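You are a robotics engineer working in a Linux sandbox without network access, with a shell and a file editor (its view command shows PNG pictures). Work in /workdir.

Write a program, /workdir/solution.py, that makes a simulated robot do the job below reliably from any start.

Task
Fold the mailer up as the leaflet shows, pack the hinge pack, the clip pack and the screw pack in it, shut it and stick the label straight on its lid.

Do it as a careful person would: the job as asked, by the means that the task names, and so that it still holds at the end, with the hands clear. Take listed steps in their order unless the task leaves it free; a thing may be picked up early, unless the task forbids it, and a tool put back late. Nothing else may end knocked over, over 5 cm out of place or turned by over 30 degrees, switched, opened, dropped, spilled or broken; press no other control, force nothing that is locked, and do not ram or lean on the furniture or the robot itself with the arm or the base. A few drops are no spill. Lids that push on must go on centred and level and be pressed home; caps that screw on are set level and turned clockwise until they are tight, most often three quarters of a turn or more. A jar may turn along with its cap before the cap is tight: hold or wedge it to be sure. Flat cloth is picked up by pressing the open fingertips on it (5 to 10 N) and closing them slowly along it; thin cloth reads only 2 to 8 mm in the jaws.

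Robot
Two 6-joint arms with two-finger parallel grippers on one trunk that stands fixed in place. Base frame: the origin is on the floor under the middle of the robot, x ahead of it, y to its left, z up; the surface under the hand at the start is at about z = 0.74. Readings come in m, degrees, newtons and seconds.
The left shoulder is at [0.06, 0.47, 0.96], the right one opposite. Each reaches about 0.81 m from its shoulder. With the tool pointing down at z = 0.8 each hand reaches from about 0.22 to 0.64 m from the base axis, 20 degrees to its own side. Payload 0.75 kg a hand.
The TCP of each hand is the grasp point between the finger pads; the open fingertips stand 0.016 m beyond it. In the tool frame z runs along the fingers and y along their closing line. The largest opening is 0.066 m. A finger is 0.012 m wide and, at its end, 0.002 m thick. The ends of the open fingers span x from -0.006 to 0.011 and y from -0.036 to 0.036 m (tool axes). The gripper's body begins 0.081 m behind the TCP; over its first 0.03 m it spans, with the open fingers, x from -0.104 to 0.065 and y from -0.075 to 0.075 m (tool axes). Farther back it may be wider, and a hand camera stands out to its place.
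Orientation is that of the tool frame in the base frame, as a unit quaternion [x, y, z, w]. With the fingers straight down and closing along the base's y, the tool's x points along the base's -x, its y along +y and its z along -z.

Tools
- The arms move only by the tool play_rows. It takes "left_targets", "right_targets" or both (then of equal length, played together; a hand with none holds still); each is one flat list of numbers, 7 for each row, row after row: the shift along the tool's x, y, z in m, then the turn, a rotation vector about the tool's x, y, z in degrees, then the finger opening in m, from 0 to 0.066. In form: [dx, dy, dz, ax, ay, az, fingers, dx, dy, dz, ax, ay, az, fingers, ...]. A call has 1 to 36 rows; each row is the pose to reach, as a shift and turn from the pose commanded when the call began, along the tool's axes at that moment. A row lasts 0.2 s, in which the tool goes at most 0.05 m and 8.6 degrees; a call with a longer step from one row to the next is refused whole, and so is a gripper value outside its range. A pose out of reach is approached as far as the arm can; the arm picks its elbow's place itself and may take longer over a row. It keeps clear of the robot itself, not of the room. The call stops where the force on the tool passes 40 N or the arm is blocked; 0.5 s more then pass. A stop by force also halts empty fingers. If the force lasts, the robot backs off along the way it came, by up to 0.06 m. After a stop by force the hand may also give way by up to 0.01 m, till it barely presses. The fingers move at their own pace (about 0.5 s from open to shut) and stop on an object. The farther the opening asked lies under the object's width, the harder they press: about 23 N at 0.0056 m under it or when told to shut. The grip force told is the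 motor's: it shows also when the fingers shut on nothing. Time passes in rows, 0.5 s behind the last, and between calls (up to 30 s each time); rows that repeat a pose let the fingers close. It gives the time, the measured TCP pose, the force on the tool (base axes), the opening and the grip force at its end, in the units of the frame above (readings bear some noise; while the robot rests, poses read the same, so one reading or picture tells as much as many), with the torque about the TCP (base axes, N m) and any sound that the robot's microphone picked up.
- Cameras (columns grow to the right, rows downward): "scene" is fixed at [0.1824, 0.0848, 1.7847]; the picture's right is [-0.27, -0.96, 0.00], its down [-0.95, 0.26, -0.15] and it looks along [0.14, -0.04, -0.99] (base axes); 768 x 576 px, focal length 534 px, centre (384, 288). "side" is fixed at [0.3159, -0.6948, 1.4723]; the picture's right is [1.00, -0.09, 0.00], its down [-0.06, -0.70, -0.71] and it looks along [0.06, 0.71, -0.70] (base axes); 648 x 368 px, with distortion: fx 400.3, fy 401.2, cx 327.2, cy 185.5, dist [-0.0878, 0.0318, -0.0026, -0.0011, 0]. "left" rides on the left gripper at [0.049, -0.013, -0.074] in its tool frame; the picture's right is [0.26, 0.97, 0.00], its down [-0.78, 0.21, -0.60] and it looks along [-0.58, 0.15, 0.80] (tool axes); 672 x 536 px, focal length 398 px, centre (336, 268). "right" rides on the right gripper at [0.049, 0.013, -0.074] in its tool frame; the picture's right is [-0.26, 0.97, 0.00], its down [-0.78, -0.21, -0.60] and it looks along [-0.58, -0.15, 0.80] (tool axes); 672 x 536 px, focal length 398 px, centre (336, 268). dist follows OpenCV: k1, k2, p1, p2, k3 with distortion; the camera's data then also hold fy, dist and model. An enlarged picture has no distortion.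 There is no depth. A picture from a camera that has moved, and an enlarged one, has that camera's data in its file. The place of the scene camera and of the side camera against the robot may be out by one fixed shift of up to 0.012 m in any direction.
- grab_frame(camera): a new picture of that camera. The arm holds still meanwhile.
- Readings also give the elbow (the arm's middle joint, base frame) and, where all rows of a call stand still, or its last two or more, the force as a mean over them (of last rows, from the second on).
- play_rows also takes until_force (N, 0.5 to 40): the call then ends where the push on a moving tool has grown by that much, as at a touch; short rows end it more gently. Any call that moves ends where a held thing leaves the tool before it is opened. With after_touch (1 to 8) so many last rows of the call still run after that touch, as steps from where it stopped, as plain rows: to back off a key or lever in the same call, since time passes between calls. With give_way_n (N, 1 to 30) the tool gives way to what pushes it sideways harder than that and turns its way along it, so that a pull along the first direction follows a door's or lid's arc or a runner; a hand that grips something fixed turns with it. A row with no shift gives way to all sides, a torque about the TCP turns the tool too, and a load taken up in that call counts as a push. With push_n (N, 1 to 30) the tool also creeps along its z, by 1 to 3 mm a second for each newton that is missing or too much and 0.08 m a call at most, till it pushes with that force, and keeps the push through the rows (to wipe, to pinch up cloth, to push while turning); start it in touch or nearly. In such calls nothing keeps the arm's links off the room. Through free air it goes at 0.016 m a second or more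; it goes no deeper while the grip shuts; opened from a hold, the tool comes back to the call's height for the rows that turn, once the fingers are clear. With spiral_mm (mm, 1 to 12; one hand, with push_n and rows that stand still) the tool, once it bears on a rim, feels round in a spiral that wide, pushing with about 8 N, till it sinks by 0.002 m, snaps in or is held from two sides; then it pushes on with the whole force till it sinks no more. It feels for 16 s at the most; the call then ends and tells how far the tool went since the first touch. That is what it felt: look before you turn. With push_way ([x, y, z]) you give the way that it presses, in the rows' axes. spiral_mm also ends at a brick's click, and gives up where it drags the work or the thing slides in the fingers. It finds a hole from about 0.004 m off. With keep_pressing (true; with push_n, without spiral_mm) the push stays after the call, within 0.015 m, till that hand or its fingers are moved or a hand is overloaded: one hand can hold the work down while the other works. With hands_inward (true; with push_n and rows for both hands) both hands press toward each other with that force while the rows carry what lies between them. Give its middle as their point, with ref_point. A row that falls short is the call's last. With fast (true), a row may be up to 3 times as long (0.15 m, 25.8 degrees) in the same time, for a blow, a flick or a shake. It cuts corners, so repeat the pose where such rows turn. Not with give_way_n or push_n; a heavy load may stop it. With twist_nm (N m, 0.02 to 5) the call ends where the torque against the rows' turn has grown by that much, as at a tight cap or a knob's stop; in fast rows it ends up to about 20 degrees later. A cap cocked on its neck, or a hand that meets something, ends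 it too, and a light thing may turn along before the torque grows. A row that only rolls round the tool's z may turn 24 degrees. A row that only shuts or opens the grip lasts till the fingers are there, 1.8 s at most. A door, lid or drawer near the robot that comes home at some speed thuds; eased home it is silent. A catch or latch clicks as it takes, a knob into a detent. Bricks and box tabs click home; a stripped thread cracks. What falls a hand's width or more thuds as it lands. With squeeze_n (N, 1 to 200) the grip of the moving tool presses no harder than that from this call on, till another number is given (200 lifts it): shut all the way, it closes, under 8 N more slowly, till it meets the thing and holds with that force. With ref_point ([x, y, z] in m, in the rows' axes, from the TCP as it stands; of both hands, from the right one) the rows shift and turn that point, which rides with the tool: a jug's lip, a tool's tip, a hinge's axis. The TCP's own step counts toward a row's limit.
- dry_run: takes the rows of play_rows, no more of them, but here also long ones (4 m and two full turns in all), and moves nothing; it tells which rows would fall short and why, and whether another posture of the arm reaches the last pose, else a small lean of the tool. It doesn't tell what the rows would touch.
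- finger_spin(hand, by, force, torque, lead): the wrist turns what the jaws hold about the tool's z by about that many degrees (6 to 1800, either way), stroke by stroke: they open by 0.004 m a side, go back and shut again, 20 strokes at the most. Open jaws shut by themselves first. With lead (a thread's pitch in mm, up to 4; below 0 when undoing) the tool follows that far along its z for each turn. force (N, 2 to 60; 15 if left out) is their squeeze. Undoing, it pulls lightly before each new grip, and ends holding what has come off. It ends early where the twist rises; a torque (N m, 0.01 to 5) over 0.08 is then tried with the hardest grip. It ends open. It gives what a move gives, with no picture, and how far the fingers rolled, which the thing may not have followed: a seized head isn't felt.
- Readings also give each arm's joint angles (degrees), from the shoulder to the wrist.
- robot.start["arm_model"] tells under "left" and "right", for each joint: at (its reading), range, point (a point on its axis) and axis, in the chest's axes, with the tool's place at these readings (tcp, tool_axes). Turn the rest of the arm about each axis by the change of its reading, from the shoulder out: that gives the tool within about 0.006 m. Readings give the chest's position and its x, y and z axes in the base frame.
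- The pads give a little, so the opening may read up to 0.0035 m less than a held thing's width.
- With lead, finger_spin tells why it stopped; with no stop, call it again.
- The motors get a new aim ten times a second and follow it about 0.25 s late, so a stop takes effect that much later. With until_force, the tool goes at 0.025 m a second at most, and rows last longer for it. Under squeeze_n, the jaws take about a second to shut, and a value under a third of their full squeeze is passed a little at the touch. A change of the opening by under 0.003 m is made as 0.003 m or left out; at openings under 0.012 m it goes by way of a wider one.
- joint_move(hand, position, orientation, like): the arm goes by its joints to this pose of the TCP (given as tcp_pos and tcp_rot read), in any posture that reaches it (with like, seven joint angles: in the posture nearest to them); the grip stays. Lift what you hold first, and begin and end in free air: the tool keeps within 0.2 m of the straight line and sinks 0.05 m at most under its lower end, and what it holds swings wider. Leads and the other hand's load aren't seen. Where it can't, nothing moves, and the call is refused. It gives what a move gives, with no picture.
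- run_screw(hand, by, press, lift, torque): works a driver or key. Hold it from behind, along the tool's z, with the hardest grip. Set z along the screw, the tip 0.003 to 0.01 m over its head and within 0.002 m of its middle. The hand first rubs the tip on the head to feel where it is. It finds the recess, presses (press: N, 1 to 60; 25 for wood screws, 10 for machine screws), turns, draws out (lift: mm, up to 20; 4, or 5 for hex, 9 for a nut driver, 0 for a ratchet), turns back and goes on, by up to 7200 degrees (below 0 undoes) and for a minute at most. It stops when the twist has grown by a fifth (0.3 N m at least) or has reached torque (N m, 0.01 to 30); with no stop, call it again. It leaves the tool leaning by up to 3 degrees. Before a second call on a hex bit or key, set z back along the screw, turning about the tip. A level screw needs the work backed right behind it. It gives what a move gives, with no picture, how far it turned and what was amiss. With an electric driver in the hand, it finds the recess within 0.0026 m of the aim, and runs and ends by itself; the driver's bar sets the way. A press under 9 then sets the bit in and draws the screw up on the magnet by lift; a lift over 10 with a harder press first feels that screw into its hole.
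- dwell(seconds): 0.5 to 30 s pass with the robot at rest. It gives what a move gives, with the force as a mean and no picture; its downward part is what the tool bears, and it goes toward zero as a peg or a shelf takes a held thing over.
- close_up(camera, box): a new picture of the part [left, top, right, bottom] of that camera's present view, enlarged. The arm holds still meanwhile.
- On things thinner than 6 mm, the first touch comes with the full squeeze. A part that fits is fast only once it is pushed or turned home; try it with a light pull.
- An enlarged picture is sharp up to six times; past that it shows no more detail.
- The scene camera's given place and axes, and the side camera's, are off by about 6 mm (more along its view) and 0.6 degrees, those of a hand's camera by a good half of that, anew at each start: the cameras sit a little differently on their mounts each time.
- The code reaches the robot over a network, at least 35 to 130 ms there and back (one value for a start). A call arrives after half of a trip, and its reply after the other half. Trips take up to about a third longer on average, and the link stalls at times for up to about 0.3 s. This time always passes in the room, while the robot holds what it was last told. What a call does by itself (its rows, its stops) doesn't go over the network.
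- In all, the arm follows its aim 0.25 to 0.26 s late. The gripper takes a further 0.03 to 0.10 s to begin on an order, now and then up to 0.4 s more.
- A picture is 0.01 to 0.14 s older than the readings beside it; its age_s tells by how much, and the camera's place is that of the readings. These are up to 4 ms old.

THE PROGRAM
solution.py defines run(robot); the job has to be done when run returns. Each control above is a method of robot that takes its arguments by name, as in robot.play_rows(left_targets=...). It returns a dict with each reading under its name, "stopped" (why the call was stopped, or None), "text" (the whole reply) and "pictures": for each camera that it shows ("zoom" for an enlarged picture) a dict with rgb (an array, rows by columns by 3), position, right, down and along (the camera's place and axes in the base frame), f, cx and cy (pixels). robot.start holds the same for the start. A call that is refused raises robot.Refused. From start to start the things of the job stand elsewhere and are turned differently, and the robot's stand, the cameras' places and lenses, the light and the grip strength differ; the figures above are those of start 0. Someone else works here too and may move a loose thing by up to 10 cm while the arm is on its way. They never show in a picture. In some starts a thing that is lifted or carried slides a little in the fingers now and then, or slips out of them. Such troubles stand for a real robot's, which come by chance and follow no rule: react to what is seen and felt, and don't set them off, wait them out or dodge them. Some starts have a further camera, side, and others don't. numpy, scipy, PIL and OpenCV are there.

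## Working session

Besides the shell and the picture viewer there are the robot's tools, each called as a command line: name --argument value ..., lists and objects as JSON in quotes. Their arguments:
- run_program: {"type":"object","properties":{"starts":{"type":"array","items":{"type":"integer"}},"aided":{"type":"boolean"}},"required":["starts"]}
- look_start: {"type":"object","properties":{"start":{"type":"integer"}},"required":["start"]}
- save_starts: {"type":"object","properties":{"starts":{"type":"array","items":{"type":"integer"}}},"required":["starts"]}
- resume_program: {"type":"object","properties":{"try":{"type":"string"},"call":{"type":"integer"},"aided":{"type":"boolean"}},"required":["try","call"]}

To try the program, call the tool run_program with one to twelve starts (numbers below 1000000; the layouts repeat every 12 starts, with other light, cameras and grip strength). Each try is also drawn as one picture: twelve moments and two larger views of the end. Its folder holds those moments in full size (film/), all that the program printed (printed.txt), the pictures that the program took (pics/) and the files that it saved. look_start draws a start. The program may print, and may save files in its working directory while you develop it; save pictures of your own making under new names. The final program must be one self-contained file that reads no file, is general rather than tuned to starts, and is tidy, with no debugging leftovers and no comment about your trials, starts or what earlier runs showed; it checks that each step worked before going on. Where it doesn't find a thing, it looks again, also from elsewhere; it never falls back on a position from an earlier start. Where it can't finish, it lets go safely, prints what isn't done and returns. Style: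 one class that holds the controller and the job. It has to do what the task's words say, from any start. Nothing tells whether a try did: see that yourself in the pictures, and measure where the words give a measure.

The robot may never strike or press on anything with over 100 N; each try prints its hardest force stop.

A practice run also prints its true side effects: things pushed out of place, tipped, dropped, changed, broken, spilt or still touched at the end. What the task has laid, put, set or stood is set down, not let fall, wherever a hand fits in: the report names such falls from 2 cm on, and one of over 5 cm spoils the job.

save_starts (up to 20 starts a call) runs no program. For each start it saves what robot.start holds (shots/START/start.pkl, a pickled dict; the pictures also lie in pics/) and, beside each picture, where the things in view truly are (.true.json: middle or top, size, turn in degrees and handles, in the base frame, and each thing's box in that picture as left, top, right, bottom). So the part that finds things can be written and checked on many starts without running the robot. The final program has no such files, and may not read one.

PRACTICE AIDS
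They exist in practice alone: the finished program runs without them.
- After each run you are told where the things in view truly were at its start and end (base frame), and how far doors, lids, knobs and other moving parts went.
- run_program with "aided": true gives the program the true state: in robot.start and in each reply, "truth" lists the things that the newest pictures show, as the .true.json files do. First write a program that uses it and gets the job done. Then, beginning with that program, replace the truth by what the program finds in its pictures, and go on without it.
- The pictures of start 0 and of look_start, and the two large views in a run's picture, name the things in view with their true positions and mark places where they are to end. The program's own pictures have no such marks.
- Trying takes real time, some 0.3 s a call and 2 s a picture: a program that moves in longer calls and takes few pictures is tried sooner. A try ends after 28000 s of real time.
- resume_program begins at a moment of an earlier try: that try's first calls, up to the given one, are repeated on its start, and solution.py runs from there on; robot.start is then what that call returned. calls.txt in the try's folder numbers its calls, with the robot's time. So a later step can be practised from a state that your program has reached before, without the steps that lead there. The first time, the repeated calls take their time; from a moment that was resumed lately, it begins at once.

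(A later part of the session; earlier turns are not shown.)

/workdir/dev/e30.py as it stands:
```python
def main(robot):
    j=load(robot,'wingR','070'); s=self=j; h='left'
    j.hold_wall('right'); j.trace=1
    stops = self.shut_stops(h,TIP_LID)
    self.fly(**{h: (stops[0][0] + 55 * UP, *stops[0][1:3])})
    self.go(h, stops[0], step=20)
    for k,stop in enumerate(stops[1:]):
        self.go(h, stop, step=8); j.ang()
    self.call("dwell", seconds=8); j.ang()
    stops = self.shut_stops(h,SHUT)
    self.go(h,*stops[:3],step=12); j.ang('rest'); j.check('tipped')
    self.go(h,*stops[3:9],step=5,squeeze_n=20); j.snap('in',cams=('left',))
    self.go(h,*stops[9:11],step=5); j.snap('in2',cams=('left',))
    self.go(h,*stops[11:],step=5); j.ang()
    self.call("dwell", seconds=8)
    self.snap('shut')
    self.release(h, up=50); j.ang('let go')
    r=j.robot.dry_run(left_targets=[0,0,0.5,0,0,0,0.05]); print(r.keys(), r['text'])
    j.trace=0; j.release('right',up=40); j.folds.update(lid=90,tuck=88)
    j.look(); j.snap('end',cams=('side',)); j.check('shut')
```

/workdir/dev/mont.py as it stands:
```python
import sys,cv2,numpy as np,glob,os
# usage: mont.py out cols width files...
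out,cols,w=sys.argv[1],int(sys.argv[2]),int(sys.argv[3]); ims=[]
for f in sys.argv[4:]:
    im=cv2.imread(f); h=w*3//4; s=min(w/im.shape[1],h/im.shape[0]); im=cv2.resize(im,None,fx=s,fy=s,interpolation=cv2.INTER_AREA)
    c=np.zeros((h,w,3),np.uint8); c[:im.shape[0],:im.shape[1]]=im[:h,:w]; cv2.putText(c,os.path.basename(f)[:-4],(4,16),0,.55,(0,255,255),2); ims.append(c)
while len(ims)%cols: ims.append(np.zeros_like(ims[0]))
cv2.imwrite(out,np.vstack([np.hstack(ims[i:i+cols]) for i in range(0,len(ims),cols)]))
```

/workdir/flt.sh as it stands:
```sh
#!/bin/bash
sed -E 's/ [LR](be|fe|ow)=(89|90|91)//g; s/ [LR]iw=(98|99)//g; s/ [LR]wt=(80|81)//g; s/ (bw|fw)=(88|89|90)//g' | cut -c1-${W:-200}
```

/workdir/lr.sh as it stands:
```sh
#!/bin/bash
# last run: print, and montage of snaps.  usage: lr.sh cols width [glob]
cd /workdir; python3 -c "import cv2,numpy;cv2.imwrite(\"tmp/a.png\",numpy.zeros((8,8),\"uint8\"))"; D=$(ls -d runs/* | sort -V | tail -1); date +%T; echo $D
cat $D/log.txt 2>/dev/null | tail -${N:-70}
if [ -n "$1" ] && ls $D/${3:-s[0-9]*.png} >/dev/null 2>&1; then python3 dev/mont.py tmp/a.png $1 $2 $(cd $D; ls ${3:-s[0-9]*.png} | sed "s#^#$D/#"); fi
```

resume_program --try "070_start4" --call 604 --aided true

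```text
start 4: the program ran to its end; ended at 979 s after 40 calls; force stops 0; side effects: none; picture: runs/074_start4/film.png
truly, at the start (base frame, m): mailer middle [0.445, 0.052, 0.741], turned 132.0 degrees; hinge pack middle [0.326, 0.297, 0.748], turned 48.0 degrees; mailer inside top [0.442, 0.049, 0.743], turned 132.0 degrees; clip pack middle [0.466, 0.257, 0.748], turned -32.0 degrees; screw pack middle [0.52, 0.369, 0.748], turned -151.0 degrees; label middle [0.499, -0.4, 0.815], turned -89.0 degrees; mailer right inner wall middle [0.32, 0.191, 0.741], turned to 0.0 degrees (shut 90.0, open 0.0); mailer right wall top middle [0.34, 0.169, 0.741], turned to 0.0 degrees (shut 90.0, open 0.0); mailer lid middle [0.324, -0.056, 0.741], turned to -0.0 degrees (shut 90.0, open 0.0); mailer right outer wall middle [0.361, 0.146, 0.741], turned to -0.0 degrees (shut 90.0, open 0.0); mailer back wall middle [0.384, -0.002, 0.741], turned to -0.0 degrees (shut 90.0, open 0.0); mailer right front ear middle [0.425, 0.194, 0.741], turned to -0.0 degrees (shut 90.0, open 0.0); mailer left lid wing middle [0.395, -0.136, 0.741], turned to 0.0 degrees (shut 90.0, open 0.0); mailer tuck flap middle [0.268, -0.107, 0.741], turned to -0.0 degrees (shut 90.0, open 0.0); mailer left back ear middle [0.464, -0.09, 0.741], turned to 0.0 degrees (shut 90.0, open 0.0); mailer right lid wing middle [0.252, 0.023, 0.741], turned to 0.0 degrees (shut 90.0, open 0.0)
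truly, at the end (base frame, m): mailer middle [0.367, -0.037, 0.741], turned -69.0 degrees; clip pack middle [0.352, 0.02, 0.751], turned -159.0 degrees; screw pack middle [0.366, -0.026, 0.751], turned -154.0 degrees; label middle [0.499, -0.4, 0.815], turned -89.0 degrees; label feeder middle [0.539, -0.399, 0.777], turned -89.0 degrees; mailer right wall top middle [0.402, -0.126, 0.797], turned to 81.2 degrees (shut 90.0, open 0.0); mailer right front ear middle [0.373, -0.137, 0.768], turned to 89.5 degrees (shut 90.0, open 0.0); mailer right outer wall middle [0.403, -0.129, 0.769], turned to 89.6 degrees (shut 90.0, open 0.0); mailer right inner wall middle [0.4, -0.123, 0.771], turned to 97.9 degrees (shut 90.0, open 0.0); mailer right lid wing middle [0.399, -0.119, 0.774], turned to 89.1 degrees (shut 90.0, open 0.0); mailer left wall top middle [0.333, 0.051, 0.797], turned to 80.8 degrees (shut 90.0, open 0.0); mailer front wall middle [0.317, -0.057, 0.769], turned to 89.3 degrees (shut 90.0, open 0.0); mailer tuck flap middle [0.319, -0.056, 0.768], turned to 88.1 degrees (shut 90.0, open 0.0); mailer left back ear middle [0.361, 0.062, 0.767], turned to 89.5 degrees (shut 90.0, open 0.0); mailer left outer wall middle [0.332, 0.054, 0.769], turned to 89.6 degrees (shut 90.0, open 0.0); mailer lid middle [0.368, -0.037, 0.794], turned to 91.4 degrees (shut 90.0, open 0.0)
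truly, parts that move: mailer right inner wall turns from 90 (shut) to 0 (open) degrees: 0 at the start, 0 to 97.9 on the way, 97.9 at the end; mailer right wall top turns from 90 (shut) to 0 (open) degrees: 0 at the start, 0 to 95 on the way, 81.2 at the end; mailer lid turns from 90 (shut) to 0 (open) degrees: -0 at the start, -1.4 to 91.4 on the way, 91.4 at the end; mailer right outer wall turns from 90 (shut) to 0 (open) degrees: -0 at the start, -0 to 89.6 on the way, 89.6 at the end; mailer back wall turns from 90 (shut) to 0 (open) degrees: -0 at the start, -0 to 91.4 on the way, 91.1 at the end; mailer right front ear turns from 90 (shut) to 0 (open) degrees: -0 at the start, -0 to 89.5 on the way, 89.5 at the end; mailer left lid wing turns from 90 (shut) to 0 (open) degrees: 0 at the start, 0 to 88.9 on the way, 88.9 at the end; mailer tuck flap turns from 90 (shut) to 0 (open) degrees: -0 at the start, -0 to 101.3 on the way, 88.1 at the end
```

```bash
cd /workdir && N=90 ./lr.sh 4 460 | W=400 ./flt.sh | sed 's/ | r p=\(\[[^]]*\]\).*/ r\1/'
```

```text
10:38:27
runs/074_start4
load (0.10000000000002274, '/workdir/runs/070_start4/ck_wingR.pkl')
   613 t=933.2 l p=[  9.8  30.4 148.4] e=[ 2.7 -2.3 -0.1] F=[0. 0. 0.] op=66 r[ 94.  -25.   56.4]
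   614 t=935.0 l p=[  7.2  -1.7 145.6] e=[ 0.2 -0.4 -1.2] F=[ 0.  -1.3 -0.4] op=66 r[ 94.  -25.2  56. ]
  ##  box [-5.  1.  3.] 1 tilt 1  bw=91 Llidwing=86 lid=14 Riw=89 Rlidwing=89 Rwt=91 tuckflap=66
   616 t=936.6 l p=[  5.8 -33.1 129.9] e=[-1.2  2.7  0.4] F=[ 0.  -1.  -1.2] op=66 r[ 93.7 -25.4  55.7]
  ##  box [-5.  1.  2.] 1 tilt 0  bw=91 Llidwing=86 lid=36 Riw=86 Rlidwing=89 Rwt=93 tuckflap=66
   618 t=938.1 l p=[  6.1 -53.6 106.7] e=[-1.2  2.5  1.6] F=[ 0.  -0.7 -2. ] op=66 r[ 93.7 -25.5  55.5]
  ##  box [-5.  0.  1.] 2 tilt 0  bw=91 Llidwing=88 lid=56 Riw=86 Rwt=94 tuckflap=66
   620 t=939.7 l p=[  6.8 -65.3  76.5] e=[-1.2  2.1  3.1] F=[ 0.  -0.3 -3. ] op=66 r[ 93.5 -25.5  55.5]
  ##  box [-5.  0.  1.] 2 tilt 0  bw=91 Llidwing=88 lid=77 Rwt=95 tuckflap=66
  ##  box [-5.  0.  1.] 2 tilt 0  bw=91 Llidwing=88 lid=78 Rwt=95 tuckflap=66
   624 t=950.6 l p=[  6.5 -20.6 126. ] e=[-0.3 -1.5 -1.6] F=[0. 0. 0.] op=66 r[ 93.7 -25.6  55.5]
  ## rest box [-5.  0.  1.] 2 tilt 0  bw=91 Llidwing=88 lid=47 Rwt=95 tuckflap=66
== checkpoint tipped call 625 t=950.6
STOP 626 stopped in row 15 (left hand): the held thing left the tool; the commanded pose is now the measured one
   at stop 14 15 [(array([ 11. , -33.3,  70.2]), array([ 10.6, -27.1,  75.1])), (array([ 93.7, -25.6,  56. ]), array([ 92., -24.,  59.]))]
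   627 t=955.7 l p=[ 11.  -32.9  70. ] e=[ 0.4 -5.8 -5.1] F=[ 0.   0.5 -4. ] op=43 r[ 93.6 -25.3  55.7]
   627 t=955.7 l p=[ 11.  -32.9  70. ] e=[ 0.4 -5.8 -5.1] F=[ 0.   0.5 -4. ] op=43 r[ 93.6 -25.3  55.7]
  ## in box [-5.  0.  1.] 2 tilt 0  Llidwing=88 lid=72 Riw=85 Rwt=95 tuckflap=101
   629 t=957.1 l p=[  8.8 -35.1  71.6] e=[-0.  -2.2  2.8] F=[ 0.  0. -7.] op=39 r[ 93.7 -25.3  55.7]
  ## in2 box [-5.  0.  1.] 2 tilt 0  Llidwing=88 lid=76 Riw=85 Rwt=95 tuckflap=100
   631 t=959.0 l p=[  4.7 -45.2  51.7] e=[-4.3 -1.5 -2.4] F=[  0.   0. -14.] op=58 r[ 93.8 -25.3  55.7]
  ##  box [-5.  0.  1.] 2 tilt 0  bw=91 Llidwing=89 lid=91 Riw=85 Rwt=95 tuckflap=88
  ## shut box [-5.  0.  1.] 2 tilt 0  bw=91 Llidwing=89 lid=91 Riw=85 Rlidwing=89 Rwt=95 tuckflap=88
   635 t=969.8 l p=[ 12.3 -41.6 114.1] e=[ 3.4  2.  10. ] F=[0. 0. 0.] op=58 r[ 93.9 -25.4  55.7]
  ## let go box [-5.  0.  1.] 2 tilt 0  bw=91 Llidwing=89 lid=91 Riw=85 Rlidwing=89 Rwt=95 tuckflap=88
dict_keys(['stopped', 'text', 'left hand would fall short', 'truth', 'pictures']) left hand would fall short: row 1 (row 1: joint 2 at its end (1 is at the shoulder); short by 0.237 m and 0.0 degrees; no clear posture reaches the last pose from here)
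  ## look box [62. 12.  1.] 17 tilt 0  lid=91 Rlidwing=89 tuckflap=88
     fit 0.634 [350.5  23.8] -86.0 front=91(89) back=95 lid=90(91) tuck=88(88) frontEL=89 frontER=90(90) backEL=89 backER=90 wingL=96 wingR=96(89) outerL=90(90) outerR=90(90) topL=90(81) topR=90(81) innerL=90 innerR=90(98)
  ## end box [62. 12.  1.] 17 tilt 0  lid=91 Rlidwing=89 tuckflap=88
== checkpoint shut call 643 t=977.9
```

View /workdir/tmp/a.png

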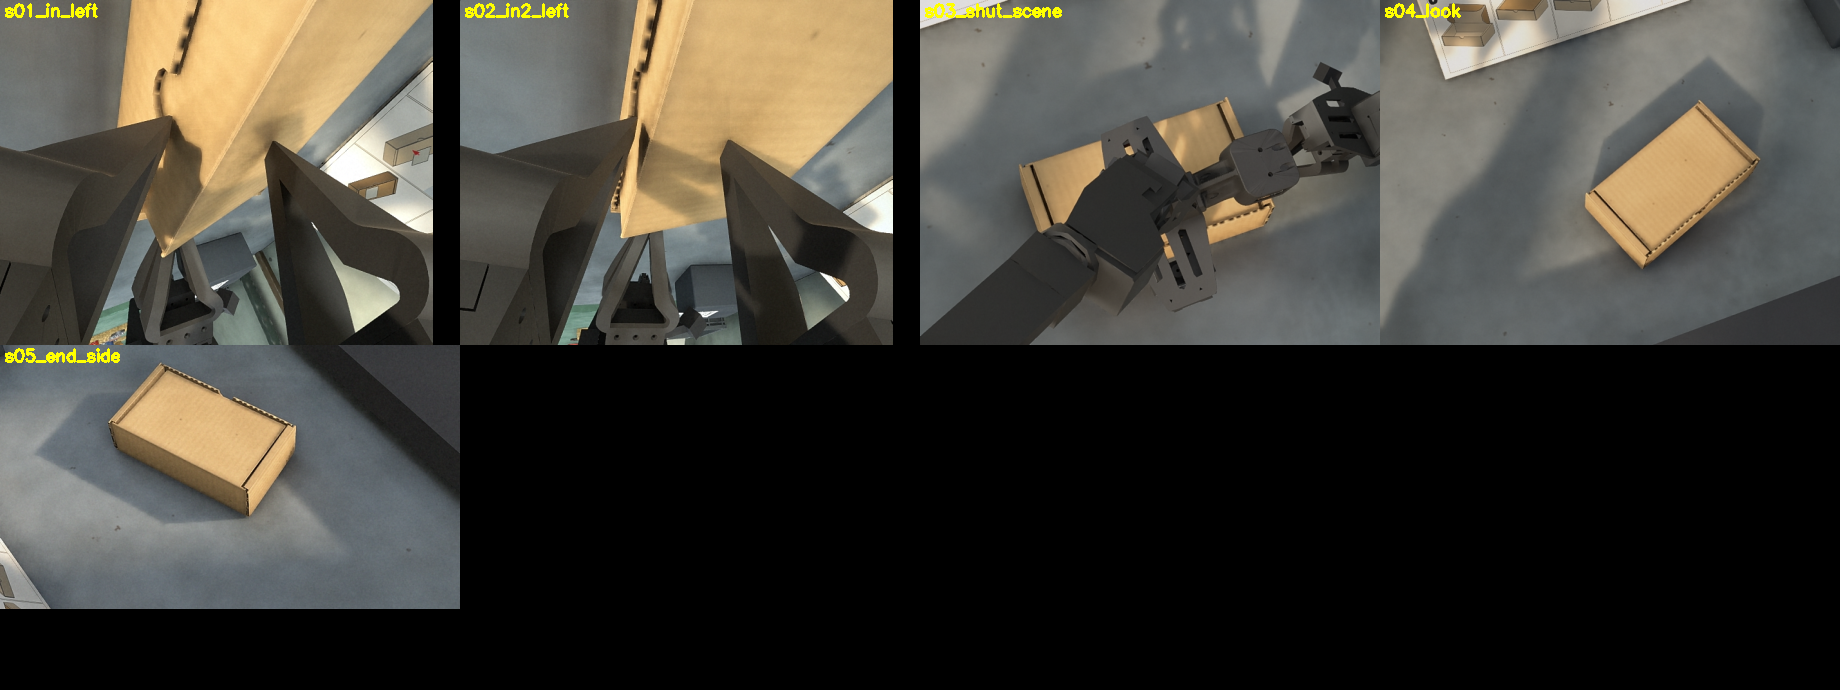

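```bash
cd /workdir; ls; wc -l src/*.py dev/e30.py; cat b.sh lr.sh flt.sh
```

```text
__pycache__
b.sh
dev
flt.sh
lr.sh
mk.sh
pics
runs
shots
solution.py
src
start0
tmp
  330 src/a_head.py
  212 src/b_ctl.py
  200 src/c_cal.py
   93 src/c_see.py
   94 src/d_place.py
   97 src/dev.py
  193 src/e_fold.py
   90 src/f_pack.py
   60 src/g_shut.py
   20 dev/e30.py
 1389 total
#!/bin/bash
cd /workdir; cat src/[a-y]_*.py src/dev.py $1 > solution.py; python3 -m py_compile solution.py; date +%T
#!/bin/bash
# last run: print, and montage of snaps.  usage: lr.sh cols width [glob]
cd /workdir; python3 -c "import cv2,numpy;cv2.imwrite(\"tmp/a.png\",numpy.zeros((8,8),\"uint8\"))"; D=$(ls -d runs/* | sort -V | tail -1); date +%T; echo $D
cat $D/log.txt 2>/dev/null | tail -${N:-70}
if [ -n "$1" ] && ls $D/${3:-s[0-9]*.png} >/dev/null 2>&1; then python3 dev/mont.py tmp/a.png $1 $2 $(cd $D; ls ${3:-s[0-9]*.png} | sed "s#^#$D/#"); fi
#!/bin/bash
sed -E 's/ [LR](be|fe|ow)=(89|90|91)//g; s/ [LR]iw=(98|99)//g; s/ [LR]wt=(80|81)//g; s/ (bw|fw)=(88|89|90)//g' | cut -c1-${W:-200}
```

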